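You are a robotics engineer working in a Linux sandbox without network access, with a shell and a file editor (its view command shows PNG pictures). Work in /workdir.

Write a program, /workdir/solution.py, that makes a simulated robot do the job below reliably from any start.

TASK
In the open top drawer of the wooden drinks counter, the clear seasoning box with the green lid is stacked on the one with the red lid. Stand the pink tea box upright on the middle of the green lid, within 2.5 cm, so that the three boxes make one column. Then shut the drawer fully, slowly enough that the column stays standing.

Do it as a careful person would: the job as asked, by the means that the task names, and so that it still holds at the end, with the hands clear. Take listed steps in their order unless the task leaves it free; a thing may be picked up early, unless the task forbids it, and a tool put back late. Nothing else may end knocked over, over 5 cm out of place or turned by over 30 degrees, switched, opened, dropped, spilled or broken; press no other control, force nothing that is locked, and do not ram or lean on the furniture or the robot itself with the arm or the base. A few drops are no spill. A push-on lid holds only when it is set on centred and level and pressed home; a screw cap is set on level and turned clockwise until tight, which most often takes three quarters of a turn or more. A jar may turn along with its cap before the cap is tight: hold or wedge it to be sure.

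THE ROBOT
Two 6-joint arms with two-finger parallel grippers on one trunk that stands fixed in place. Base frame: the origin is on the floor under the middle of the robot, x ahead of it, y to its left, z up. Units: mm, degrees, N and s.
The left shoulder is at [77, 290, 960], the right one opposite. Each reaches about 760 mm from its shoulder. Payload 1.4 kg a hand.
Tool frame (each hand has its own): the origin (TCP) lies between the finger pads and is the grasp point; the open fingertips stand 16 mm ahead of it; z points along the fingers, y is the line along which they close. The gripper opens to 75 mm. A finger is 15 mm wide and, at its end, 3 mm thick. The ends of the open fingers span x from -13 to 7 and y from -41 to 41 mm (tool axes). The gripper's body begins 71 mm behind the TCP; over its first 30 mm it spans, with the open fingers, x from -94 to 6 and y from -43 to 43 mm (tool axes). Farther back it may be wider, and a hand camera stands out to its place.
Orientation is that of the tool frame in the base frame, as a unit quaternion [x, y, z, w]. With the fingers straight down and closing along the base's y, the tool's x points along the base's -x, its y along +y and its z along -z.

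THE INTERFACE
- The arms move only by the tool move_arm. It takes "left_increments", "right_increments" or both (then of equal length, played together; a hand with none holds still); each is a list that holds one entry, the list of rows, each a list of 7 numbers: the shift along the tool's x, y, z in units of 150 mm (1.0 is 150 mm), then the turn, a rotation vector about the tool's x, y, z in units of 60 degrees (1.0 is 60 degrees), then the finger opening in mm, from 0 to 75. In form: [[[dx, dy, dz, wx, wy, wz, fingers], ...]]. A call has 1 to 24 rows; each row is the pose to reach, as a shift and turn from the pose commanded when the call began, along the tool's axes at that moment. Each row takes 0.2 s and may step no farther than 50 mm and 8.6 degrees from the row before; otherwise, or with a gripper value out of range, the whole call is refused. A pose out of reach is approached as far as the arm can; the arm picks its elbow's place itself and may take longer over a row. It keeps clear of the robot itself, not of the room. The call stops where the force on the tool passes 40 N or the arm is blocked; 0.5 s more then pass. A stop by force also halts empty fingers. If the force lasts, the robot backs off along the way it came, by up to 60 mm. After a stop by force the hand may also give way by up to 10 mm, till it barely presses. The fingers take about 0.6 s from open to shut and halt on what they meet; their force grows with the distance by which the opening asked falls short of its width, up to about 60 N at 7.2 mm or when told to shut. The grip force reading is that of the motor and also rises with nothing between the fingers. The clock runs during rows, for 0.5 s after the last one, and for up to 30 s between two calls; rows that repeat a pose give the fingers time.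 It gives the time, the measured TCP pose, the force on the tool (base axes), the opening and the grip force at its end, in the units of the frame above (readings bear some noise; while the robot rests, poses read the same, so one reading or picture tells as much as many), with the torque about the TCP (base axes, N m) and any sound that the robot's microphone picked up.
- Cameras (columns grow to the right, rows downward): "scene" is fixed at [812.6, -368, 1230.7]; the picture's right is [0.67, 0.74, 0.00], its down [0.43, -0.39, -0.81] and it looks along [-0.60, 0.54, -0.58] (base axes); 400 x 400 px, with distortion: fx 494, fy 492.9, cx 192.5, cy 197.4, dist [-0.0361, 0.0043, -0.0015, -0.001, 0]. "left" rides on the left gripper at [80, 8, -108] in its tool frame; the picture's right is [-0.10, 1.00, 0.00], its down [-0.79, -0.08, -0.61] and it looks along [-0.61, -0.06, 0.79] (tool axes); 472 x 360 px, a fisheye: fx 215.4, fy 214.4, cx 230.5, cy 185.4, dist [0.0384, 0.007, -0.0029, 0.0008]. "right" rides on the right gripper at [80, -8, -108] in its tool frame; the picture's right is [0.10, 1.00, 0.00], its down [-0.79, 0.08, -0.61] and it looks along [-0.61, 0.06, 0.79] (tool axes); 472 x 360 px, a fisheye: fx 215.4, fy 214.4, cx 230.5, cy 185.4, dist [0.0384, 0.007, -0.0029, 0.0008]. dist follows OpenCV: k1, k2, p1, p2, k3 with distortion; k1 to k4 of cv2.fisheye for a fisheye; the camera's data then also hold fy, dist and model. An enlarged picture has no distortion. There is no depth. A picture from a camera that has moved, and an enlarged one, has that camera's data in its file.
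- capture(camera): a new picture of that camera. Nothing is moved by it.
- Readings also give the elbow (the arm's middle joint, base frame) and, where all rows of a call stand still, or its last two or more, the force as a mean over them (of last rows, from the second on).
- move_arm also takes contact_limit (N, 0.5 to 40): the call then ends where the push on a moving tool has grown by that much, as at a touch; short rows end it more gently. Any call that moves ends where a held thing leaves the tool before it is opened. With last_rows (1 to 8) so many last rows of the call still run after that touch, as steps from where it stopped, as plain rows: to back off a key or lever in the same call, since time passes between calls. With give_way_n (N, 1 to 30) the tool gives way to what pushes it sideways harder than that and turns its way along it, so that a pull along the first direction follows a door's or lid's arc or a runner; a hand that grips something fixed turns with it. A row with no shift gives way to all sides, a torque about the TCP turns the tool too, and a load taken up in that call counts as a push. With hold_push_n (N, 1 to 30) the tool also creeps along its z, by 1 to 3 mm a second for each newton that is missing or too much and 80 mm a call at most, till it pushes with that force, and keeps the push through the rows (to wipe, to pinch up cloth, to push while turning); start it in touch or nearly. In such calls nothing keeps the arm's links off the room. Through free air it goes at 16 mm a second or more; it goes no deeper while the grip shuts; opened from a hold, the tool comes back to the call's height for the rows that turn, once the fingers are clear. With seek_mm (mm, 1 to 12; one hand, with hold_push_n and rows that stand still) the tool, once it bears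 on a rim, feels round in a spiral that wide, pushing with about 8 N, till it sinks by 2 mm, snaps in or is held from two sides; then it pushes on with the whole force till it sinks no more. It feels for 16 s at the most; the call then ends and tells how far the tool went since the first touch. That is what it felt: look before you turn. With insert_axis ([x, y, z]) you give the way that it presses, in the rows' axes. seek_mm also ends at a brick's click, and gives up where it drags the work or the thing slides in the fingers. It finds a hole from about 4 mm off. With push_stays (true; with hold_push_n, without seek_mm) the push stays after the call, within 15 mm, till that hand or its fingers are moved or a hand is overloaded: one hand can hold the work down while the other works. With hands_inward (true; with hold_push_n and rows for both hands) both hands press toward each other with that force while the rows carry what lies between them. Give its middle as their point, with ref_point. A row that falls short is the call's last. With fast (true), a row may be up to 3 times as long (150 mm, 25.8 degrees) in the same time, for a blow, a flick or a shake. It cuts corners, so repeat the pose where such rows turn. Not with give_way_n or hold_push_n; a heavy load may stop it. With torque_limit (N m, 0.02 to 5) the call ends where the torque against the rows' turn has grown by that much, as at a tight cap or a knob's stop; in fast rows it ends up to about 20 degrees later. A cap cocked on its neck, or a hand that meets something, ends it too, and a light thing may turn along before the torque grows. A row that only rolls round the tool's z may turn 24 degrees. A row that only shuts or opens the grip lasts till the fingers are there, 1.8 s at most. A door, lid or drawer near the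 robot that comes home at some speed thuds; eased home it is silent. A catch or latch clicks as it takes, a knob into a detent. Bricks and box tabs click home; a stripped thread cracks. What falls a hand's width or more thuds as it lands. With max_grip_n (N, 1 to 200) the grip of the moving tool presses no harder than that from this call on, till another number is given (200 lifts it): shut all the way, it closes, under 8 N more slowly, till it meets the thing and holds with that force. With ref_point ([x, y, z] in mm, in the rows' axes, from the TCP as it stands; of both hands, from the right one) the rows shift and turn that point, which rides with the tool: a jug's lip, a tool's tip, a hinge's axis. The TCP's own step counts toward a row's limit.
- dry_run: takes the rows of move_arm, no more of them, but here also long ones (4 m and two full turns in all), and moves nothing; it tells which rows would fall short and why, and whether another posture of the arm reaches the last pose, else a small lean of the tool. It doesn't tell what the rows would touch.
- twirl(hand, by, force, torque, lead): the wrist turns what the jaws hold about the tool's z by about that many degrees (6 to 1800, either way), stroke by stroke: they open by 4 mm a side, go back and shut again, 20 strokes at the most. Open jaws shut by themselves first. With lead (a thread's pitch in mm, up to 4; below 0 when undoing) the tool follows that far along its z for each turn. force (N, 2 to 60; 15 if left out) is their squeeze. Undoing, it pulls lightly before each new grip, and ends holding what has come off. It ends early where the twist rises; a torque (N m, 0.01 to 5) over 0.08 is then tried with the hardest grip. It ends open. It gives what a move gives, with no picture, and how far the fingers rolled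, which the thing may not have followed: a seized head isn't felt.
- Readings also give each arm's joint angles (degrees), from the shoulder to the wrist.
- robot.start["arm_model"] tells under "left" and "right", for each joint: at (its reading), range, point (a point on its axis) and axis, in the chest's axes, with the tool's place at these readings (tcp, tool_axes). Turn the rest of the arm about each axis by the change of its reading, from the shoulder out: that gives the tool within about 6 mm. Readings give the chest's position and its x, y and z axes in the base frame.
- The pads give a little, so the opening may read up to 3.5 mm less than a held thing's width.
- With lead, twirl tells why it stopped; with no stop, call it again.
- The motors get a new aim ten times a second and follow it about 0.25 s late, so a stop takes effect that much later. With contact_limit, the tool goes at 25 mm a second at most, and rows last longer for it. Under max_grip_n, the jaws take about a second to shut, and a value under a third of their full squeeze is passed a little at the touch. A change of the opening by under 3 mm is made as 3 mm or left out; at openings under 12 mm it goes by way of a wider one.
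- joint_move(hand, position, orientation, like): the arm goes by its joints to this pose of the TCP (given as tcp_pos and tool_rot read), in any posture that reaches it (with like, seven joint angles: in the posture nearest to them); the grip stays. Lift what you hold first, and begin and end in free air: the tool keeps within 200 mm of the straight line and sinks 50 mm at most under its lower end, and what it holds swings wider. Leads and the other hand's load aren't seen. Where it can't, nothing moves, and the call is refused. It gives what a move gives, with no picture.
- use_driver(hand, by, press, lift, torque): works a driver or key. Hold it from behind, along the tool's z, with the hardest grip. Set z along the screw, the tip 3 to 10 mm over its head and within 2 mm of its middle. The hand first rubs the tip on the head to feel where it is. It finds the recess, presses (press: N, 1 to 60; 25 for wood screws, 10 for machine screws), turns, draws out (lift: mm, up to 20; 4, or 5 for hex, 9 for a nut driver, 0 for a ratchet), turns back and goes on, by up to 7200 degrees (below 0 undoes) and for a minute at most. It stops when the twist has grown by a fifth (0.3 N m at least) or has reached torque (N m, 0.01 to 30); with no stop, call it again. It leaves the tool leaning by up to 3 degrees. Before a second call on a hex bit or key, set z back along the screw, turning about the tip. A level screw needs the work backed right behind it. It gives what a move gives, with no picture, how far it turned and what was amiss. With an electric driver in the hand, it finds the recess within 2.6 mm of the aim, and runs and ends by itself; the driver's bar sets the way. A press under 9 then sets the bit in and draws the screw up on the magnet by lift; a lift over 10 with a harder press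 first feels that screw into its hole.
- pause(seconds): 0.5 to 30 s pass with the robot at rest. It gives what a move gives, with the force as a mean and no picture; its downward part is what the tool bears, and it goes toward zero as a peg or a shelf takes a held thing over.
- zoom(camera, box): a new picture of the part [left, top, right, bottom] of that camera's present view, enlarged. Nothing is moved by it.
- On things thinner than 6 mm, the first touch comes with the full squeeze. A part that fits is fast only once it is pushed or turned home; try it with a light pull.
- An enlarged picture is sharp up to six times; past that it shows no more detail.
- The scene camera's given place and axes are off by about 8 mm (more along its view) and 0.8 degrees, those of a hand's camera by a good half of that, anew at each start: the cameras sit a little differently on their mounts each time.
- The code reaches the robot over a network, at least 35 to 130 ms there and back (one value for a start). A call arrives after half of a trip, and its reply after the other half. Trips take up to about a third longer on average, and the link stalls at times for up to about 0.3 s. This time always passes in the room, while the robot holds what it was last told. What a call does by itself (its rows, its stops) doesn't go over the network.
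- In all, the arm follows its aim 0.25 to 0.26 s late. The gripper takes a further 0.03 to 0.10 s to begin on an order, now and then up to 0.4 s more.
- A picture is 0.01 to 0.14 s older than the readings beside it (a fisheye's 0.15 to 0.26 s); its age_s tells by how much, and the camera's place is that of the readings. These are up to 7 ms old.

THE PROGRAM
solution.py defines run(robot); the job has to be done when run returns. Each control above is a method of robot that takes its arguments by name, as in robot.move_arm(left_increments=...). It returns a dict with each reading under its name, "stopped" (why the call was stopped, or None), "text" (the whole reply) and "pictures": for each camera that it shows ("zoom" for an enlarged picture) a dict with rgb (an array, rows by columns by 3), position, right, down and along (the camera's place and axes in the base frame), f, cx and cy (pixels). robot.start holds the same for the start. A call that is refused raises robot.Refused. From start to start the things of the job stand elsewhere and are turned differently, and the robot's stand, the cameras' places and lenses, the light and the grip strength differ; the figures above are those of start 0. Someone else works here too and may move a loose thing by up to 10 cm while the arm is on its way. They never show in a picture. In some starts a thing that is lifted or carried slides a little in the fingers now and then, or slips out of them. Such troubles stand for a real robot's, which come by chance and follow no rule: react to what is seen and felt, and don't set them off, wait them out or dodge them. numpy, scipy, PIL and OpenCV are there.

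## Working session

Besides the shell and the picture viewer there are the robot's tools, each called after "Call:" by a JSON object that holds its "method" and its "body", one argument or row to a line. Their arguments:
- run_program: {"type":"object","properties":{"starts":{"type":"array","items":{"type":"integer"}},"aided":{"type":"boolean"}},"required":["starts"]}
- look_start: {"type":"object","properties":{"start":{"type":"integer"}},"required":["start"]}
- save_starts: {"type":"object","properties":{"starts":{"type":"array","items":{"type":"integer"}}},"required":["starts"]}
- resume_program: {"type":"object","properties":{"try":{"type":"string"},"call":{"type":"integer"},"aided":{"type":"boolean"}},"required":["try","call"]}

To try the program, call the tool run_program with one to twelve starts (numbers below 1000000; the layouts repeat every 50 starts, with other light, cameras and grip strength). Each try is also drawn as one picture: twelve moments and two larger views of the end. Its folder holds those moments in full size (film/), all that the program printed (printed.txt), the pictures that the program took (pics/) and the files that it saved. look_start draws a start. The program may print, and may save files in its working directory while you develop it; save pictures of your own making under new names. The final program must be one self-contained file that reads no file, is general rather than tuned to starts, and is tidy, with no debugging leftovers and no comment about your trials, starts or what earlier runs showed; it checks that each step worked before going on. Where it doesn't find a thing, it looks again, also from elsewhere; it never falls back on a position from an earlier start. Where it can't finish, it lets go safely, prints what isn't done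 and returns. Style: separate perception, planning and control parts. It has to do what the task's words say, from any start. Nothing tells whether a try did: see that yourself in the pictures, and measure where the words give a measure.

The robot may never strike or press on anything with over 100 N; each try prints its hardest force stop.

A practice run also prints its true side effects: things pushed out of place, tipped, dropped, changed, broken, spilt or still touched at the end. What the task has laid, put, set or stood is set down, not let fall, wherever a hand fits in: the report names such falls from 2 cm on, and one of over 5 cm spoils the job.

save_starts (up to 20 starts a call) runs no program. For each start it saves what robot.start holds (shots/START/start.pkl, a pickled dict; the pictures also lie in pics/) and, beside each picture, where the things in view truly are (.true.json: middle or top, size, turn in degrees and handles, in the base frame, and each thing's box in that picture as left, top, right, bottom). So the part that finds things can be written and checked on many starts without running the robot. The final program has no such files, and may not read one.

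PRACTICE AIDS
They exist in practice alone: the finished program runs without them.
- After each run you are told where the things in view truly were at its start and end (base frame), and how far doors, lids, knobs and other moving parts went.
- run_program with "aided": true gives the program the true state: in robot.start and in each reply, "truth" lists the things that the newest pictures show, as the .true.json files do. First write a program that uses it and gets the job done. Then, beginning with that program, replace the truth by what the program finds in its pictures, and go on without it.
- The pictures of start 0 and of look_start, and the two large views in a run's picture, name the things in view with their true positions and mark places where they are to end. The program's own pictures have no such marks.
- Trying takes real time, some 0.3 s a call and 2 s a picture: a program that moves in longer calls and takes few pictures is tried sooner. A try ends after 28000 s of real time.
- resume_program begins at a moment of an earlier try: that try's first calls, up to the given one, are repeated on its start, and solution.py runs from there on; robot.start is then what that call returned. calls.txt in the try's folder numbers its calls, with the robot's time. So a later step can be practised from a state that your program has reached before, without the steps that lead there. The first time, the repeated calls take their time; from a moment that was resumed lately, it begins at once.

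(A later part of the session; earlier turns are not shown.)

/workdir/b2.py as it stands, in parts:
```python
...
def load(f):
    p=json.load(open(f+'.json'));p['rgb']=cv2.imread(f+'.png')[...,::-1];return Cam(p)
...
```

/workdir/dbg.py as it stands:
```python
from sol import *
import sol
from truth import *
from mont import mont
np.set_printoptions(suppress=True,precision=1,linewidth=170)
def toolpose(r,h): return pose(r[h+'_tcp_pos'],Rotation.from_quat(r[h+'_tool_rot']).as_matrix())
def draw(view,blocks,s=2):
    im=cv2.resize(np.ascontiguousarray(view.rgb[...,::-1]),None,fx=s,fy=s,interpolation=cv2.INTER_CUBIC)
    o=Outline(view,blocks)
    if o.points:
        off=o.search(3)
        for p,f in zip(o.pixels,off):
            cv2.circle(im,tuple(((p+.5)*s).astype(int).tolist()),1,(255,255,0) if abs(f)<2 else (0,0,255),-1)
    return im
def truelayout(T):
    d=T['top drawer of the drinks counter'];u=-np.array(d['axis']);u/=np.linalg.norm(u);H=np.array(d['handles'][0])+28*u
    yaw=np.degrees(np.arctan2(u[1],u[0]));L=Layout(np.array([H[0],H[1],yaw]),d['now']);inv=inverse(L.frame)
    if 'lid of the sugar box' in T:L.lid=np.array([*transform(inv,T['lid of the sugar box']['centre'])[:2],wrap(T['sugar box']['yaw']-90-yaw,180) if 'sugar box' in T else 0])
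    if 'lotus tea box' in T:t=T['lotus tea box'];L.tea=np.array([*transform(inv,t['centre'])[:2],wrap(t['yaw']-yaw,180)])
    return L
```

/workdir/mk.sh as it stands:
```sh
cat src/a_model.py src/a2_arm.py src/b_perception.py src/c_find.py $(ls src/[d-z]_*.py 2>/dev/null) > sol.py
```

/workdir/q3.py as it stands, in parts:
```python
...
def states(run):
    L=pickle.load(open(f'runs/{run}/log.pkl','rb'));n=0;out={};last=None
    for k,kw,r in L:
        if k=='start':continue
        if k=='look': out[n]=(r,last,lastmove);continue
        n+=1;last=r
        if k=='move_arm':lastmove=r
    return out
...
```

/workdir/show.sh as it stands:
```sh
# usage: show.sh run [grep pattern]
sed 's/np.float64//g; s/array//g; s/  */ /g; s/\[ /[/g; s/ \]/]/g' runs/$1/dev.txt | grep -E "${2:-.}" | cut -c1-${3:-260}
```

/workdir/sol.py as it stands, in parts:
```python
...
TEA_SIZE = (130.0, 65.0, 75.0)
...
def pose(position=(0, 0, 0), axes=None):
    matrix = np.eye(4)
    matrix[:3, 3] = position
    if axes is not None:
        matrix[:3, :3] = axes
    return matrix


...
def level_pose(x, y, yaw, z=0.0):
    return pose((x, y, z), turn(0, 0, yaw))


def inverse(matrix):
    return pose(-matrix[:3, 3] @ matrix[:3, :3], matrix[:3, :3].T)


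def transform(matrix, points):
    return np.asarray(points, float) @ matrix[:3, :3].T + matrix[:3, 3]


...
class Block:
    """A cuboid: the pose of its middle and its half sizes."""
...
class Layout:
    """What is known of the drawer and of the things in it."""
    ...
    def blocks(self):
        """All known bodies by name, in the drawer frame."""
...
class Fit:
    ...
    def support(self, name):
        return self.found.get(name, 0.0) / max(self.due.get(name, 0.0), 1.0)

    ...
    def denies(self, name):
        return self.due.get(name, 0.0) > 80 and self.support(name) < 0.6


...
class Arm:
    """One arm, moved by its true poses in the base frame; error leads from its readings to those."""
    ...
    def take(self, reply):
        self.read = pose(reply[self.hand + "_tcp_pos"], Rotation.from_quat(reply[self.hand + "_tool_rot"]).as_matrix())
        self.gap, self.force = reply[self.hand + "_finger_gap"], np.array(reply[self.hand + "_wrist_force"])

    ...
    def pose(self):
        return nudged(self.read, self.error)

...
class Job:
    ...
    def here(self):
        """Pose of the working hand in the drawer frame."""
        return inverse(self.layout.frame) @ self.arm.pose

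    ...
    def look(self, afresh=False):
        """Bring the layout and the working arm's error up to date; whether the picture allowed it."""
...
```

```bash
cd /workdir && for r in 014_start13 014_start3 014_start17 014_start22 015_start1 015_start2 015_start5 015_start18 015_start26; do echo == $r; sh show.sh $r "^push|limit at|plan_push" 120 | awk '{ if ($1=="push") printf "%s(%s) ", $2, $(NF-2); else print substr($0,1,150) }'; echo; done; sh show.sh 015_start10 "#" 200 | tail -32 | head -14
```

```text
== 014_start13
PLAN plan_push ('right', [(([8.7, 0. , -5.]), ([-13.9, 0. , 753.])), (([9.7, -2.6, -0.]), ([287.1, 4.1, 745.]))])
17.7([-7.6) 60.5([-7.6) 103.9([-7.7) 144.9([-8.9) 187.0([-9.1) 228.0([-9.3) 268.6([-10.8) 289.0([-10.3) 296.2([-11.2) 301.9([-11.) 308.3([-10.1) 309.7([-18.6)  #72 t153.1 right rows 14 d [1.3 -1.9 5.1] at [586.0, 169.3, 753.7] F [-3.1, -3.6, 2.4] gap 0.7 0.0 stopped in row 13 (r
Not done: stopped in row 13 (right hand): the force on the tool passed its limit at 40 N (the readings are from after th

== 014_start3
PLAN plan_push ('right', [(([9.4, 0. , -3.4]), ([-15. , -135. , 750.5])), (([9.5, -2.5, -1.7]), ([285.9, -130.9, 747.8])
14.7([-9.5) 55.5([-9.3) 96.7([-9.3) 138.7([-9.6) 180.6([-9.1) 223.9([-10.) 265.4([-10.9) 287.8([-11.2) 293.1([-11.6) 297.5([-15.2) 297.9([-20.) 298.7([-26.7) 
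== 014_start17
PLAN plan_push ('right', [(([7.7, 0. , -6.4]), ([-12.3, -45. , 755.3])), (([9.7, 2.6, -0.]), ([281.6, -49.1, 745.]))])
11.8([-10.4) 47.3([-10.5) 86.3([-10.) 124.7([-9.4) 165.1([-14.3) 208.1([-11.2) 250.9([-14.3) 284.9([-13.8) 290.5([-14.) 296.5([-13.2) 301.8([-14.3) 303.4([-21.1) 303.9([-27.6) 
== 014_start22
PLAN plan_push ('right', [(([9.4, 0. , -3.4]), ([-15. , -135. , 750.5])), (([9.7, -2.6, -0.]), ([285.7, -130.9, 745.]))]
15.5([-7.6) 55.8([-7.3) 93.5([-8.1) 133.9([-8.1) 174.0([-8.8) 215.9([-9.5) 255.1([-8.7) 287.6([-13.1) 295.3([-9.6) 300.5([-7.9) 304.0([-9.7) 307.7([-18.4) 308.1([-23.9) 308.4([-28.9) 
== 015_start1
PLAN plan_push ('right', [(([8.7, 0. , -5.]), ([-13.9, -45. , 753.])), (([9.5, -2.5, -1.7]), ([284.2, -40.9, 747.8]))])
16.2([-7.1) 58.5([-7.6) 98.5([-8.3) 140.9([-6.9) 181.4([-8.4) 224.3([-4.5) 266.1([-8.1) 286.9([-9.1) 291.1([-9.9) 295.8([-8.8) 296.6([-26.9) 
== 015_start2
PLAN plan_push ('right', [(([9.4, 0. , -3.4]), ([-15. , -135. , 750.5])), (([9.7, -2.6, -0.]), ([287. , -130.9, 745.]))]
11.9([-11.9) 52.6([-10.7) 95.0([-13.3) 136.7([-12.6) 178.3([-12.1) 218.0([-13.6) 260.7([-13.4) 290.9([-16.4) 293.5([-16.4) 293.8([-25.1) 
== 015_start5
PLAN plan_push ('right', [(([9.4, 0. , -3.4]), ([-15. , -135. , 750.5])), (([9.7, -2.6, -0.]), ([287.1, -130.9, 745.]))]
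14.7([-9.8) 56.2([-9.3) 97.0([-8.6) 138.1([-8.8) 179.8([-9.5) 221.6([-10.8) 262.6([-14.5) 290.0([-13.) 295.4([-10.) 299.9([-11.) 303.1([-18.2) 303.5([-22.) 
== 015_start18
PLAN plan_push ('right', [(([8.7, 0. , -5.]), ([-13.9, 45. , 753.])), (([9.5, -2.5, -1.7]), ([286.5, 49.1, 747.8]))])
16.2([-6.9) 53.2([-8.6) 92.4([-8.2) 131.5([-8.6) 172.5([-9.4) 213.4([-11.) 255.2([-13.9) 288.9([-12.5) 292.9([-12.5) 296.6([-17.9) 300.0([-21.8)  #179 t297.7 right rows 7 d [0.9 1.1 3.8] at [613.8, 130.3, 747.2] F [-0.1, -0.8, -0.1] gap 0.4 0.1 stopped in row 7 (ri
Trying again: stopped in row 7 (right hand): the force on the tool passed its limit at 40 N (the readings are from after
PLAN plan_push ('left', [(([9.7, -2.6, -0.]), ([-15.5, 49.1, 745.])), (([9.7, -2.6, -0.]), ([-13.6, 49.1, 745.]))])
-12.7([-1.8) -9.0([-0.) -4.8([1.1) -0.7([-0.3) 3.7([-1.2) 6.9([-0.8) 8.8([-1.7) 9.1([-2.3) 9.4([-2.5) 9.9([-5.3) 10.0([-5.9) 10.4([-7.1) 11.0([-7.1) 11.4([-11.2) 
== 015_start26
PLAN plan_push ('right', [(([8.7, 0. , -5.]), ([-13.9, 0. , 753.])), (([9.5, -2.5, -1.7]), ([274.1, 4.1, 747.8]))])
15.2([-9.4) 54.7([-10.1) 94.6([-10.8) 136.4([-12.6) 176.9([-13.1) 218.2([-12.4) 259.3([-13.9) 276.4([-13.4) 281.8([-13.1) 285.7([-17.1)  #89 t166.7 right rows 7 d [2. -0.6 3.8] at [614.0, 129.9, 751.7] F [-0.3, -0.2, 0.0] gap 0.0 0.0 stopped in row 7 (righ
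Trying again: stopped in row 7 (right hand): the force on the tool passed its limit at 40 N (the readings are from after
PLAN plan_push ('left', [(([9.7, -2.6, -0.]), ([-15.5, 4.1, 745.])), (([9.7, -2.6, -0.]), ([-11.8, 4.1, 745.]))])
-10.8([-0.4) -7.4([-0.1) -3.3([0.9) -0.7([-1.8) -0.3([-3.1) 0.2([-5.3) 0.7([-5.4) 0.9([-5.7) 1.3([-7.4) 1.8([-10.3) 
 #38 t79.7 right rows 10 d [31.3 3.1 -94.6] at [497.8, -1.9, 800.5] F [3.9, 2.9, -3.0] gap 63.8 12.4 
LOOK #39 ok d7 err [0.4 -5.5 -7.5 0.8 3.6 -3.3] at [100.7 39.6 792.3] lid [133.1 -75.6 -0.4] op301 tea None 574.0 TRUE (([121.1, 39.6, 779.]), 0, 5) pa0.00/242 le1.00/287 ri0.54/187 wo1.00/204 li1.00/
 #40 t83.3 right rows 10 d [17.7 -117.1 -12.1] at [574.1, -93.5, 811.9] F [-3.0, -0.5, 0.5] gap 63.8 12.2 
LOOK #41 FAIL d8 err [0.4 -5.5 -7.5 0.8 3.6 -3.3] at [89.2 -78.4 804.] lid [133.1 -75.6 -0.4] op301 tea None 574.0 TRUE (([118.3, -76.4, 798.]), 0, 18) pa0.51/224 ('HELD', ([1.9, 0.8, 49.1]), 'box', (
 #42 t85.5 right rows 4 d [17.6 6.1 6.3] at [572.4, -91.3, 796.1] F [1.6, 0.7, -1.2] gap 63.8 12.5 
 #43 t86.7 right rows 3 d [5.9 -0.6 4.3] at [570.6, -92.1, 784.8] F [-3.4, -1.3, -0.9] gap 63.8 12.5 
 #44 t88.0 right rows 3 d [5.3 -1.5 5.9] at [577.5, -90.1, 782.7] F [-2.1, -0.5, 0.8] gap 63.8 12.6 
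 #45 t89.8 right rows 6 d [0. 0. 0.] at [583.4, -87.9, 790.0] F [-2.1, -0.4, 0.0] gap 74.9 0.1 {'max_grip_n': 16.0} 
 #46 t92.0 right rows 8 d [0.6 1.7 -70.4] at [539.6, -130.6, 814.3] F [4.0, 2.3, -3.9] gap 74.9 0.0 
 #47 t95.0 right rows 10 d [-89.5 93.2 14.9] at [498.0, -28.9, 893.9] F [3.1, 1.2, 1.3] gap 74.9 0.1 
LOOK #48 ok d18 err [4.4 -3.6 -3.3 -0.6 1.9 -4.7] at [85. 19.3 890.2] lid [133.8 -75.7 0.9] op302 tea [133.3 -77.4 1.5] 714.5 TRUE (([129.6, -76.4, 755.]), 1, 0) pa1.00/536 le1.00/304 ri0.96/325 wo0.6
 #49 t102.6 right rows 24 d [333.6 13.2 -226.7] at [230.5, -306.6, 1004.7] F [1.8, 0.2, 1.9] gap 74.9 0.1 
 #50 t109.0 left rows 6 d [0. 0. 0.] at [227.6, 315.1, 999.4] F [1.6, -0.2, 0.3] gap 0.8 0.1 {'max_grip_n': 16.0} 
 #51 t115.2 left rows 24 d [-141.1 -355.5 186.] at [359.7, -38.7, 809.1] F [-1.5, 11.1, 1.7] gap 0.8 0.1 
```

```bash
cd /workdir && sh show.sh 015_start26 "FOUND|LOOK|PLAN|Try" 250 | head -14; for r in runs/01[45]*; do sh show.sh $(basename $r) "FOUND" 200; done
```

```text
FOUND Layout(drawer=([419.8, -67.8, 45.6]), opening=(299.9253809597463), lid=([131.7, -75. , 0.]), tea=([117.2, 39.1, 0.2]), tea_size=(130.0, 65.0, 75.0), tea_foot=574.0) TRUE [415.4 -72.6]
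PLAN left m-1.8 z [0.5 -3.6 -9.3] x [-9.7 1.9 -1.3] p [27.5 17.1 40.5] shift [21.7 12.5 0.] 1.5s
LOOK #5 ok d30 err [-1.8 0.5 -2.2 1.7 0.3 1.6] at [107.8 52.8 881.8] lid [122. -75.9 -0.1] op293 tea [107.4 39.3 0.2] 574.0 TRUE (([117.6, 40.3, 611.]), 0, 0) pa0.48/349 le1.00/318 ri0.99/326 wo0.60/268 li1.00/214 te1.00/231 
PLAN left m-2.0 z [0.5 -3.6 -9.3] x [-9.7 1.9 -1.3] p [27.5 17.1 40.5] shift [21.7 12.5 0.] 0.6s
LOOK #7 ok d10 err [-1.3 0.8 -3. 1.4 0.9 1.] at [128.8 56.9 715.5] lid [122. -76.1 -0.1] op293 tea [107.2 39.3 -0.1] 574.0 TRUE (([117.6, 40.3, 611.]), 0, 0) le1.00/112 ri0.50/208 wo1.00/47 li1.00/210 te0.98/447 
LOOK #9 ok d4 err [-2.5 2.2 1. 2.4 1.5 0.9] at [134. 59.9 692.4] lid [122.1 -79.5 -0.9] op294 tea [144.5 85.1 -1.1] 574.0 TRUE (([151.5, 99.7, 611.]), 0, 0) wo1.00/51 li1.00/207 te0.83/424 
Trying again: the tea box has been moved.
LOOK #11 ok d11 err [-1.1 3.1 -3.2 1. 0.7 1.4] at [125.3 36.8 878.8] lid [122.8 -75.5 -0.] op293 tea [157.4 128. -0.3] 574.0 TRUE (([166.3, 127.3, 611.]), 0, 0) le1.00/386 ri0.97/324 wo0.64/306 li1.00/228 te0.97/247 
PLAN left m-0.5 z [4.7 2. -8.6] x [-8.5 3.6 -3.8] p [15.9 -18.5 41.1] shift [22.6 -44. 0.] 0.7s
LOOK #13 ok d9 err [-1.4 2.4 -2.6 0.5 0.6 1.3] at [163.3 92.1 738.1] lid [122.9 -75.2 -0.] op293 tea [157. 127.1 0.] 574.0 TRUE (([166.3, 127.3, 611.]), 0, 0) le1.00/313 ri0.49/80 wo1.00/115 li1.00/177 te0.93/350 
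LOOK #15 ok d5 err [-0.7 2.7 -2.4 0.5 0.6 1.] at [172.4 108.2 692.] lid [123. -75.2 0.] op293 tea [156.7 126.8 -0.4] 574.0 TRUE (([166.3, 127.3, 611.]), 0, 0) wo0.92/78 li1.00/87 te0.80/439 
LOOK #17 ok d4 err [-0.8 2.9 -2. 0.4 0.8 0.8] at [171.9 108. 668.6] lid [123. -75.2 0.] op292 tea [156.7 126.7 -0.6] 574.0 TRUE (([166.3, 127.3, 611.]), 0, 0) wo1.00/37 li1.00/56 te0.85/488 
LOOK #27 ok d16 err [-3.5 -0.6 -4.7 1.3 0.6 1.1] at [105.2 51.4 879.3] lid [120.8 -75.6 0.1] op291 tea [177.8 81.7 -18.1] 574.0 TRUE (([189., 82., 611.]), -18, 0) pa0.43/357 le1.00/325 ri0.99/323 wo0.62/271 li1.00/214 te0.87/230 
PLAN left m-0.5 z [4.1 3.1 -8.6] x [-9.1 1.4 -3.8] p [12.9 -19.7 41.1] shift [-12.8 2.3 0.] 0.4s
FOUND Layout(drawer=([368.3, -36.8, 45.4]), opening=(300.2603240260497), lid=([132.2, -74.1, -1.9]), tea=([196. , 79.7, 5.5]), tea_size=(130.0, 65.0, 75.0), tea_foot=574.0) TRUE [380.4 -37.6]
FOUND Layout(drawer=([392.3, -46.8, 1.3]), opening=(297.9646542089432), lid=([131.7, -74.5, 1.2]), tea=([204. , 131.9, -0.7]), tea_size=(130.0, 75.0, 65.0), tea_foot=574.0) TRUE [392.4 -45.]
FOUND Layout(drawer=([390.5, -112.1, 46.]), opening=(300.9454309253127), lid=([133.2, -74.3, -0.3]), tea=([107.1, 137.8, -0.3]), tea_size=(130.0, 65.0, 75.0), tea_foot=574.0) TRUE [380.4 -107.6]
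FOUND Layout(drawer=([346.6, -77.9, 44.4]), opening=(301.2822323344722), lid=([132.2, -75.7, -0.9]), tea=([177.7, 3.4, 0.4]), tea_size=(130.0, 65.0, 75.0), tea_foot=574.0) TRUE [344.4 -72.6]
FOUND Layout(drawer=([378.5, -99.6, 44.6]), opening=(300.1946682067826), lid=([133.1, -74.4, 0.2]), tea=([88.1, 122.7, 0.7]), tea_size=(130.0, 65.0, 75.0), tea_foot=574.0) TRUE [380.4 -107.6]
FOUND Layout(drawer=([340.6, -7.1, 45.]), opening=(299.99147620674063), lid=([132.1, -74.7, 0.1]), tea=([171.4, 106.4, -0.1]), tea_size=(130.0, 65.0, 75.0), tea_foot=574.0) TRUE [344.4 -1.6]
FOUND Layout(drawer=([379.3, -46.2, 44.9]), opening=(300.381404377983), lid=([133.6, -74.7, 0.2]), tea=([160.3, 72.8, -0.6]), tea_size=(130.0, 65.0, 75.0), tea_foot=574.0) TRUE [380.4 -37.6]
FOUND Layout(drawer=([457.1, -107.6, 45.6]), opening=(300.59744387845615), lid=([132.8, -76.7, 1.6]), tea=([175.3, 43.7, -0.2]), tea_size=(130.0, 65.0, 75.0), tea_foot=574.0) TRUE [450.4 -107.6]
FOUND Layout(drawer=([342.7, -0.8, 44.7]), opening=(300.53877913582517), lid=([132.3, -74.7, 0.2]), tea=([204.3, 71.5, -0.5]), tea_size=(130.0, 65.0, 75.0), tea_foot=574.0) TRUE [344.4 -1.6]
FOUND Layout(drawer=([445.2, -106.4, 45.5]), opening=(300.0498857871803), lid=([132.2, -75.2, 0.3]), tea=([159.1, 21.1, -0.4]), tea_size=(130.0, 65.0, 75.0), tea_foot=574.0) TRUE [450.4 -107.6]
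FOUND Layout(drawer=([390.5, -112.1, 46.]), opening=(300.9058791378921), lid=([133.2, -74.3, -0.3]), tea=([107.1, 137.8, -0.3]), tea_size=(130.0, 65.0, 75.0), tea_foot=574.0) TRUE [380.4 -107.6]
FOUND Layout(drawer=([419.8, -67.8, 45.6]), opening=(299.9253809597463), lid=([131.7, -75. , 0.]), tea=([117.2, 39.1, 0.2]), tea_size=(130.0, 65.0, 75.0), tea_foot=574.0) TRUE [415.4 -72.6]
FOUND Layout(drawer=([376.7, -112.5, 45.1]), opening=(300.0893421212185), lid=([132.6, -74.6, -0.4]), tea=([93.8, 54.8, -1.]), tea_size=(130.0, 65.0, 75.0), tea_foot=574.0) TRUE [380.4 -107.6]
FOUND Layout(drawer=([340.7, -6.9, 45.]), opening=(300.0030549480363), lid=([132.1, -74.7, 0.1]), tea=([171.4, 106.4, -0.1]), tea_size=(130.0, 65.0, 75.0), tea_foot=574.0) TRUE [344.4 -1.6]
```

```bash
cd /workdir && cat t7.py; sh show.sh 015_start18 "LOOK|PLAN|Try" 330 | tail -42 | cut -c1-330
```

```text
from dbg import *
import time,sys
from multiprocessing import Pool
def one(i):
    S=start(i);T=truelayout(truth(i));out='%2d '%i
    def d(L):
        if L is None:return 'None'
        return '%s op%.0f lid %s tea %s %s'%(np.r_[transform(inverse(T.frame),(*L.drawer[:2],0))[:2],L.drawer[2]-T.drawer[2]].round(),L.opening,(L.lid-T.lid).round(),None if L.tea is None else (L.tea-T.tea).round(),'' if L.tea_size==TEA_SIZE and L.tea_foot==FLOOR else 'REST!')
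    t0=time.time();v=View(S['pictures']['scene']);out+='scene '+d(find_drawer(v,v.pose,(6,.6)))+' %.0fs'%(time.time()-t0)
    for h in ('right','left'):
        p=S['pictures'][h];tool=toolpose(S,h);m=find_mount(p,tool);v=View(p);v.mask_hand(m,75)
        out+='\n      '+h+' '+d(find_drawer(v,tool@m,(2,1.5)))
    return out
if __name__=='__main__':
    for o in Pool(2).imap(one,[int(a) for a in sys.argv[1:]] or range(30)):print(o)
PLAN right m-0.5 z [7.1 0. -7.1] x [-7.1 0. -7.1] p [-24. 0. 11.5] shift None 0.8s
LOOK #79 ok d18 err [-5.1 -1.3 -1.3 -0.1 0.4 -1.8] at [80.7 19.3 887.] lid [133.2 -75.9 -0.2] op301 tea [227.4 41.1 5.1] 574.0 TRUE (([225.7, 41. , 611.]), 4, 0) pa1.00/502 le1.00/280 ri0.89/322 wo0.57/272 li1.00/213 te0.91/210 
PLAN right m-0.4 z [7.1 0. -7.1] x [-7.1 0. -7.1] p [-24. 0. 11.5] shift None 0.9s
LOOK #81 ok d12 err [-4.9 -6.3 -3.4 0.7 1.5 -1.8] at [198.7 33.9 709.9] lid [133.3 -75.7 -0.3] op301 tea [226.9 40.5 4.9] 574.0 TRUE (([225.7, 41. , 611.]), 4, 0) wo0.88/92 li0.89/205 te0.80/351 
LOOK #83 ok d3 err [-4.2 -7.9 -3. 0.9 1.9 -2.] at [202.9 37.7 704.7] lid [133.4 -75.6 -0.3] op302 tea [226.5 40.1 4.7] 574.0 TRUE (([225.7, 41. , 611.]), 4, 0) wo0.89/81 li0.73/183 te0.80/354 
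LOOK #85 ok d4 err [-5.3 -7.2 -4.1 0.8 1.5 -1.3] at [203.3 38.9 683.7] lid [133.4 -75.6 -0.3] op302 tea [226.5 40. 4.3] 574.0 TRUE (([225.7, 41. , 611.]), 4, 0) wo1.00/62 li0.80/83 te0.87/431 
LOOK #90 FAIL d7 err [-5.3 -7.2 -4.1 0.8 1.5 -1.3] at [199.3 38.3 651.7] lid [133.4 -75.6 -0.3] op302 tea None 574.0 TRUE (([218.7, 42.4, 636.]), 4, 1) wo0.93/47 li1.00/52 ('HELD', ([-2.6, 0.2, 29.5]), 'box', ([221.7, 40.2, 632.4]), ([0.6, 3.7, 3.6]))
LOOK #92 ok d11 err [-6.3 -4.8 -6.5 0.5 1.3 -1.1] at [197.2 40.2 752.8] lid [133.4 -75.6 -0.3] op302 tea None 574.0 TRUE (([216.6, 41.7, 739.]), 2, 0) wo1.00/276 li1.00/184 ('HELD', ([-4.8, 0.5, 26.3]), 'box', ([219.2, 41.4, 737.7]), ([0.2, -1.9, 1.9]))
LOOK #94 ok d7 err [-10.4 -3.3 -4.7 0.8 1.1 -0.7] at [104.6 42.8 796.3] lid [133.4 -75.5 -0.3] op302 tea None 574.0 TRUE (([126.7, 42.4, 783.]), 0, 2) pa0.00/200 le0.94/266 ri0.49/179 wo1.00/222 li1.00/84 ('HELD', ([-14.7, 0.2, 16.7]), 'box', ([126.9, 43.2, 795.7]), ([0.2, -2.3, 0.1]))
LOOK #96 ok d8 err [-13.1 -1.1 -0.4 0.9 1.4 -0.1] at [101. -74. 787.6] lid [133.4 -75.5 -0.3] op302 tea None 574.0 TRUE (([125.3, -77.8, 772.]), -1, 0) pa0.00/218 le0.48/188 ri0.90/229 wo1.00/210 ('HELD', ([-26.5, 0.8, 6.5]), 'box', ([124.5, -72.9, 801.5]), ([-0.3, 2.6, 0.1]))
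LOOK #98 ok d4 err [-11.9 -0.3 -0.7 0.7 1.4 -0.6] at [110.8 -76.8 773.6] lid [133.4 -75.5 -0.3] op302 tea None 574.0 TRUE (([132.4, -82. , 756.]), -1, 2) pa0.86/165 le0.49/175 ri0.92/229 wo1.00/189 ('HELD', ([-33.2, 0.7, 2.9]), 'box', ([137.7, -76.1, 793.2]), ([-0.5, 10.6, -0.6]))
Trying again: the place for the tea box is out of reach with this grasp.
LOOK #100 ok d3 err [-12.2 -0.2 -0.8 0.7 1.4 -0.7] at [110.8 -76.2 773.4] lid [133.4 -75.5 -0.3] op302 tea None 574.0 TRUE (([132.4, -82. , 756.]), -1, 2) pa0.86/166 le0.49/172 ri0.92/229 wo1.00/189 ('HELD', ([-34.1, 0.8, 1.4]), 'box', ([137.5, -75.5, 794.7]), ([-0.6, 9.5, -0.8]))
LOOK #102 ok d5 err [-7. -2.5 -2.9 0.7 1.3 -1.3] at [147.2 -56.5 791.2] lid [133.4 -75.4 -0.2] op302 tea None 574.0 TRUE (([165.6, -55.9, 772.]), 2, 3) le1.00/182 ri0.92/266 wo1.00/236 li0.99/228 ('HELD', ([-1.7, 0.3, 29.2]), 'box', ([168. , -55.3, 770.7]), ([0.5, 0.7, 2.3]))
LOOK #104 ok d5 err [-9.5 -5.1 -3.5 0.6 1.3 -1.] at [166.3 -15.4 781.5] lid [133.4 -75.4 -0.2] op302 tea None 574.0 TRUE (([187.6, -12.7, 762.]), 7, 3) le0.99/229 ri0.88/175 wo1.00/285 li1.00/189 ('HELD', ([-1.9, 0.6, 29.4]), 'box', ([187. , -12.1, 760.8]), ([0.4, 1.7, 7.4]))
LOOK #106 ok d6 err [-7.8 -6.6 -5.7 0.1 1.2 -1.] at [190. 15.9 707.5] lid [133.4 -75.3 -0.3] op302 tea None 574.0 TRUE (([209.5, 20.5, 685.]), 15, 5) wo1.00/76 li0.97/265 ('HELD', ([1.7, 0.2, 33.1]), 'box', ([210.1, 21.2, 681.6]), ([-0.8, 3.8, 14.7]))
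LOOK #108 FAIL d5 err [-7.8 -6.6 -5.7 0.1 1.2 -1.] at [205.1 32.8 666.8] lid [133.4 -75.3 -0.3] op302 tea None 574.0 TRUE (([222.9, 38.2, 642.]), 20, 6) wo0.75/33 li1.00/58 ('HELD', ([4.7, -0.3, 34.5]), 'box', ([223.6, 39.2, 638.1]), ([-1.1, 4.8, 20.1]))
LOOK #110 FAIL d9 err [-7.8 -6.6 -5.7 0.1 1.2 -1.] at [197.9 44.1 658.3] lid [133.4 -75.3 -0.3] op302 tea None 574.0 TRUE (([220.1, 43.8, 634.]), -3, 1) wo0.87/48 li1.00/60 ('HELD', ([4.9, -0.1, 34.9]), 'box', ([220.9, 42.8, 631.7]), ([-0.1, -2. , -3.3]))
LOOK #112 FAIL d11 err [-7.8 -6.6 -5.7 0.1 1.2 -1.] at [200.5 37.4 663.] lid [133.4 -75.3 -0.3] op302 tea None 574.0 TRUE (([222.9, 43.8, 639.]), 9, 1) wo1.00/50 li1.00/59 ('HELD', ([4.7, -0.2, 34.5]), 'box', ([222.7, 40.6, 636.3]), ([-0. , -0.8, 8.6]))
LOOK #114 FAIL d13 err [-7.8 -6.6 -5.7 0.1 1.2 -1.] at [199.3 44.3 661.] lid [133.4 -75.3 -0.3] op302 tea None 574.0 TRUE (([221.5, 43.8, 637.]), -3, 1) wo0.89/52 li0.92/66 ('HELD', ([4.9, -0.1, 35.]), 'box', ([222.4, 42.8, 634.3]), ([0. , -2.1, -3.6]))
LOOK #116 ok d15 err [-10.7 -2.9 -7.7 -0.2 1.2 -1.3] at [201.5 42. 662.5] lid [133.4 -75.4 -0.2] op302 tea None 574.0 TRUE (([221.5, 42.4, 634.]), 9, 4) wo1.00/52 li1.00/69 ('HELD', ([10.8, -0.3, 37.5]), 'box', ([221.8, 44.5, 629.2]), ([-0.2, 2.9, 7.8]))
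LOOK #118 FAIL d6 err [-10.7 -2.9 -7.7 -0.2 1.2 -1.3] at [192.5 45.9 668.] lid [133.4 -75.4 -0.2] op302 tea None 574.0 TRUE (([213. , 38.2, 639.]), -11, 3) wo0.92/40 li1.00/82 ('HELD', ([10.4, -0.1, 38.2]), 'box', ([214.2, 41.4, 635.1]), ([-0.2, 1. , -11.9]))
LOOK #120 ok d10 err [-10.2 -3.6 -6.8 -0.3 1.6 -1.5] at [202.6 41.8 676.2] lid [133.4 -75.4 -0.2] op302 tea None 574.0 TRUE (([223.6, 46. , 648.]), 13, 2) wo1.00/53 li0.93/76 ('HELD', ([10.4, -0.5, 37.5]), 'box', ([224.1, 46.1, 644.1]), ([0.3, 0.5, 11.7]))
Trying again: the hand did not get to its place.
LOOK #122 ok d3 err [-10.4 -3.8 -7. -0.3 1.7 -1.6] at [202.4 41.7 676.1] lid [133.4 -75.4 -0.2] op303 tea None 574.0 TRUE (([223.6, 46. , 648.]), 13, 2) wo1.00/56 li1.00/76 ('HELD', ([10.5, -0.7, 37.]), 'box', ([223.5, 45.7, 644.2]), ([0.3, 0.7, 11.4]))
LOOK #124 FAIL d7 err [-10.4 -3.8 -7. -0.3 1.7 -1.6] at [191.7 46. 665.2] lid [133.4 -75.4 -0.2] op303 tea None 574.0 TRUE (([213. , 39.6, 636.]), -10, 3) wo0.96/41 li1.00/73 ('HELD', ([10.6, -0.6, 38.]), 'box', ([212.9, 41.4, 632.2]), ([-0.2, 1.4, -11.6]))
LOOK #126 FAIL d8 err [-10.4 -3.8 -7. -0.3 1.7 -1.6] at [191.5 40.7 666.8] lid [133.4 -75.4 -0.2] op303 tea None 574.0 TRUE (([213. , 39.6, 637.]), -2, 3) wo0.86/55 li1.00/68 ('HELD', ([10.7, -0.9, 37.8]), 'box', ([213.1, 39. , 633.9]), ([0.5, 1.4, -4.3]))
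LOOK #128 FAIL d9 err [-10.4 -3.8 -7. -0.3 1.7 -1.6] at [192.3 47.6 666.] lid [133.4 -75.4 -0.2] op303 tea None 574.0 TRUE (([213.7, 41.7, 637.]), -9, 2) wo0.96/43 li1.00/78 ('HELD', ([10.6, -0.9, 37.8]), 'box', ([213.5, 42.9, 633.3]), ([-0.1, 1.2, -11.5]))
LOOK #130 ok d10 err [-10.8 -3.1 -6.8 0. 1.7 -1.3] at [193.4 40.7 669.4] lid [133.4 -75.4 -0.2] op303 tea None 574.0 TRUE (([214.4, 39.6, 640.]), -2, 2) wo0.85/61 li1.00/74 ('HELD', ([10.5, -0.9, 37.7]), 'box', ([215.3, 39.1, 636.9]), ([0.3, 0.8, -3.7]))
LOOK #139 ok d16 err [-6. 2.3 -1.1 0.1 0.6 -1.5] at [88.1 21.6 891.9] lid [132.9 -75.8 -0.2] op302 tea [224.7 36.2 -1.7] 574.0 TRUE (([222.9, 36.8, 611.]), -2, 0) pa1.00/434 le1.00/296 ri0.88/308 wo0.60/284 li1.00/216 te0.93/214 
PLAN right m-0.1 z [6.3 0. -7.8] x [-7.8 0. -6.3] p [-32. 0. 11.5] shift None 0.7s
LOOK #141 ok d10 err [-5.1 -3.5 -3.5 0.3 0.9 -1.4] at [182.8 27.7 742.8] lid [133. -75.7 -0.3] op302 tea [224.5 36.1 -1.7] 574.0 TRUE (([222.9, 36.8, 611.]), -2, 0) wo1.00/140 li1.00/262 te0.90/379 
LOOK #143 ok d5 err [-4.2 -5.1 -3.2 0.5 1.2 -2.] at [192.1 33.4 706.2] lid [133.2 -75.6 -0.4] op302 tea [224. 35.6 -1.9] 574.0 TRUE (([222.9, 36.8, 611.]), -2, 0) wo0.93/125 li0.98/226 te0.88/438 
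LOOK #145 ok d4 err [-4.5 -5.7 -2.5 0.6 1.5 -2.2] at [191.1 34.9 683.2] lid [133.2 -75.5 -0.4] op302 tea [223.8 35.5 -2.2] 574.0 TRUE (([222.9, 36.8, 611.]), -2, 0) wo0.92/79 li0.83/201 te0.88/458 
LOOK #150 FAIL d7 err [-4.5 -5.7 -2.5 0.6 1.5 -2.2] at [189.3 37.2 652.6] lid [133.2 -75.5 -0.4] op302 tea None 574.0 TRUE (([218. , 38.9, 638.]), -2, 0) wo1.00/49 li0.54/63 ('HELD', ([-15.9, 0.4, 31.5]), 'box', ([221.3, 36.5, 637.8]), ([0.2, -1.6, -2.2]))
LOOK #152 ok d11 err [-7.1 -2.3 -4.8 0.2 1.2 -1.4] at [182.3 41. 756.7] lid [133.2 -75.6 -0.5] op302 tea None 574.0 TRUE (([210.9, 40.3, 744.]), -1, 2) wo1.00/167 li1.00/224 ('HELD', ([-16.6, 0.6, 30.1]), 'box', ([213.5, 41.1, 742.4]), ([0.1, 0.9, -1.3]))
LOOK #154 ok d7 err [-7. -0.1 -3.5 0.2 1.3 -0.8] at [99.9 38.8 795.9] lid [133.7 -75.5 -0.5] op301 tea None 574.0 TRUE (([126.7, 38.2, 783.]), -1, 3) pa1.00/301 le1.00/279 ri0.49/200 wo1.00/188 li0.99/264 ('HELD', ([-16.9, 0.5, 30.2]), 'box', ([131.2, 39.2, 781.1]), ([0.5, 2.2, -0.7]))
LOOK #156 ok d8 err [-7.5 1.7 -1.6 0.6 1.4 -1.1] at [101. -76. 799.1] lid [134. -75.3 -0.5] op301 tea None 574.0 TRUE (([128.9, -78.5, 786.]), -2, 2) pa0.97/289 le0.72/189 ri0.97/310 wo1.00/201 li0.98/113 ('HELD', ([-16.6, 0.7, 30.6]), 'box', ([132.8, -75.8, 784.9]), ([-0.4, 0.7, -1.5]))
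LOOK #163 ok d12 err [-4.9 0.5 -1.5 0.1 0.5 -1.6] at [82.1 19.3 885.7] lid [133.2 -75.9 -0.8] op302 tea [138.3 -80.8 -0.3] 714.5 TRUE (([134.5, -79.9, 755.]), 0, 0) pa1.00/497 le1.00/283 ri0.93/323 wo0.59/273 li1.00/70 te0.84/294 
PLAN plan_push ('right', [(([8.7, 0. , -5.]), ([-13.9, 45. , 753.])), (([9.5, -2.5, -1.7]), ([286.5, 49.1, 747.8]))])
Trying again: stopped in row 7 (right hand): the force on the tool passed its limit at 40 N (the readings are from after the stop); the commanded pose is now the measured one.
PLAN plan_push ('left', [(([9.7, -2.6, -0.]), ([-15.5, 49.1, 745.])), (([9.7, -2.6, -0.]), ([-13.6, 49.1, 745.]))])
```

```bash
cd /workdir && cat > q8.py <<'E'
# re-run Job.look on all logged looks; print those that are off
import glob,sys,time
from q3 import *
from multiprocessing import Pool
class R:
    def __init__(s,cap):s.cap=cap
    def capture(s,camera):return s.cap
def things(t):return t['things'] if isinstance(t,dict) else t
def mk(st,cap,mv):
    j=Job.__new__(Job);a=Arm.__new__(Arm);a.robot=j.robot=R(cap);a.hand=st['hand'];a.take(mv)
    a.error=st['error'].copy();a.doubt=st['doubt'];a.gap=st['gap'];a.mount=st['mount'];a.given_mount=st['given']
    a.held=None if st['held'] is None else Block(st['held'],np.array(TEA_SIZE)/2)
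    j.arm=a;j.layout=Layout(**st['layout']);return j
last={}
r0=sol.refine
def rf(*a,**k):
    o=r0(*a,**k);last['o']=o;last['v']=a[0];return o
sol.refine=rf
def one(run):
    out=[];L=pickle.load(open(f'runs/{run}/log.pkl','rb'));T=L[0][2].get('truth')
    if not T:return run,[]
    d=[x for x in things(T) if x['name'].startswith('top drawer')][0]
    u=-np.array(d['axis']);u/=np.linalg.norm(u);H=np.array(d['handles'][0])+27.4*u;tf=level_pose(H[0],H[1],np.degrees(np.arctan2(u[1],u[0])))
    for n,(st,cap,mv) in states(run).items():
        j=mk(st,cap,mv);t0=time.time();ok=j.look(*st['a'],**st['k']);dt=time.time()-t0;fit=last['o'][2];Ly=j.layout
        t=[x for x in things(cap.get('truth') or []) if x['name']=='lotus tea box'];t=t and transform(inverse(tf),t[0]['centre'])
        box=(j.here@j.arm.held.pose)[:3,3] if j.arm.held is not None else None if Ly.tea is None else Ly.blocks()['tea'].pose[:3,3]
        e=None if box is None or not len(t) else box-t
        bad=(e is None and len(t)) or (e is not None and np.abs(e).max()>7) or abs(Ly.lid[0]-132.6)>3.5 or fit.denies('panel') or (not ok and j.arm.held is None)
        out.append((bad,'%s #%d %s %s e %s lid %s op %.0f %s %.1fs'%(run,n,'ok' if ok else 'FAIL','HELD' if j.arm.held is not None else 'afresh' if st['k'] else '',e,Ly.lid,Ly.opening,' '.join('%s%.2f/%d'%(k[:2],fit.support(k),fit.due[k]) for k in fit.due),dt)))
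    return run,out
if __name__=='__main__':
    runs=[d.split('/')[1] for d in sorted(glob.glob('runs/01[4-9]*/log.pkl')+glob.glob('runs/0[2-9]*/log.pkl'))]
    runs=[r for r in runs if len(sys.argv)<2 or any(a in r for a in sys.argv[1:])]
    n=0
    for run,out in Pool(4).imap(one,runs):
        n+=len(out)
        for bad,l in out:
            if bad:print(l)
    print(n,'looks')
E
nproc; sh mk.sh; time python q8.py > /tmp/before.txt; wc -l /tmp/before.txt; grep -v 015_start26 /tmp/before.txt | cut -c1-200
```

```text
2
43 /tmp/before.txt
014_start17 #32 FAIL  e [-1.6 -1.   0.5] lid [131.8 -74.7  -0. ] op 298 wo1.00/58 0.1s
014_start17 #55 ok  e [-1.4  1.6  0.5] lid [90.1 -5.6 -0.9] op 298 wo0.94/57 li1.00/87 te0.84/489 2.2s
014_start17 #60 FAIL HELD e [ 0.6 -0.1 -0.8] lid [90.1 -5.6 -0.9] op 298 wo1.00/38 li0.00/27 0.4s
014_start7 #90 ok HELD e [ 9.1  1.1 -0.2] lid [132.2 -75.1   0.1] op 300 li0.97/132 0.4s
014_start7 #115 ok HELD e [8.8 0.3 1. ] lid [132.3 -75.1  -0. ] op 300 li0.97/134 0.2s
015_start1 #25 ok  e [-7.  -6.2  0.5] lid [132.5 -75.1  -0.4] op 301 wo0.99/119 li0.97/146 te0.88/396 1.3s
015_start10 #26 FAIL  e [ 1.2 -0.4  0.5] lid [133.1 -75.8  -0.4] op 301 wo0.32/94 li0.60/165 0.5s
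015_start10 #39 ok HELD e [  9.4   0.8 -25.7] lid [133.1 -75.6  -0.4] op 301 pa0.00/242 le1.00/287 ri0.54/187 wo1.00/204 li1.00/121 0.4s
015_start10 #41 FAIL HELD e [ 13.3  -1.4 -18.9] lid [133.1 -75.6  -0.4] op 301 pa0.51/224 0.2s
015_start18 #94 ok HELD e [ 0.1  0.8 12.7] lid [133.4 -75.5  -0.3] op 302 pa0.00/200 le0.94/266 ri0.49/179 wo1.00/222 li1.00/84 0.3s
015_start18 #96 ok HELD e [-0.8  4.9 29.5] lid [133.4 -75.5  -0.3] op 302 pa0.00/218 le0.48/188 ri0.90/229 wo1.00/210 0.4s
015_start18 #98 ok HELD e [ 5.3  6.  37.2] lid [133.4 -75.5  -0.3] op 302 pa0.86/165 le0.49/175 ri0.92/229 wo1.00/189 0.2s
015_start18 #100 ok HELD e [ 5.1  6.5 38.7] lid [133.4 -75.5  -0.3] op 302 pa0.86/166 le0.49/172 ri0.92/229 wo1.00/189 0.2s
015_start2 #9 ok  e [-10.6  16.8   0.5] lid [130.6 -74.1   0.1] op 301 wo1.00/62 li1.00/57 te1.00/360 1.9s
015_start5 #7 ok  e [-6.5  7.8  0.5] lid [133.6 -75.7   0. ] op 300 ri0.50/246 li1.00/88 te0.89/304 2.3s
015_start7 #41 ok afresh e None lid [132.2 -75.4   0. ] op 299 pa1.00/53 le1.00/355 ri0.58/356 wo0.59/272 li0.34/230 1.8s
015_start7 #43 FAIL afresh e None lid [132.2 -75.4   0. ] op 299 pa0.90/57 le0.97/296 ri0.49/292 wo0.61/268 0.5s
015_start7 #45 FAIL afresh e None lid [132.2 -75.4   0. ] op 299 le0.99/278 ri0.98/364 wo0.58/307 0.4s
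015_start7 #47 FAIL afresh e None lid [132.2 -75.4   0. ] op 299 pa0.99/716 le1.00/239 ri0.61/240 wo1.00/117 0.2s
298 looks
real	0m48.031s
user	1m31.929s
sys	0m1.346s
```

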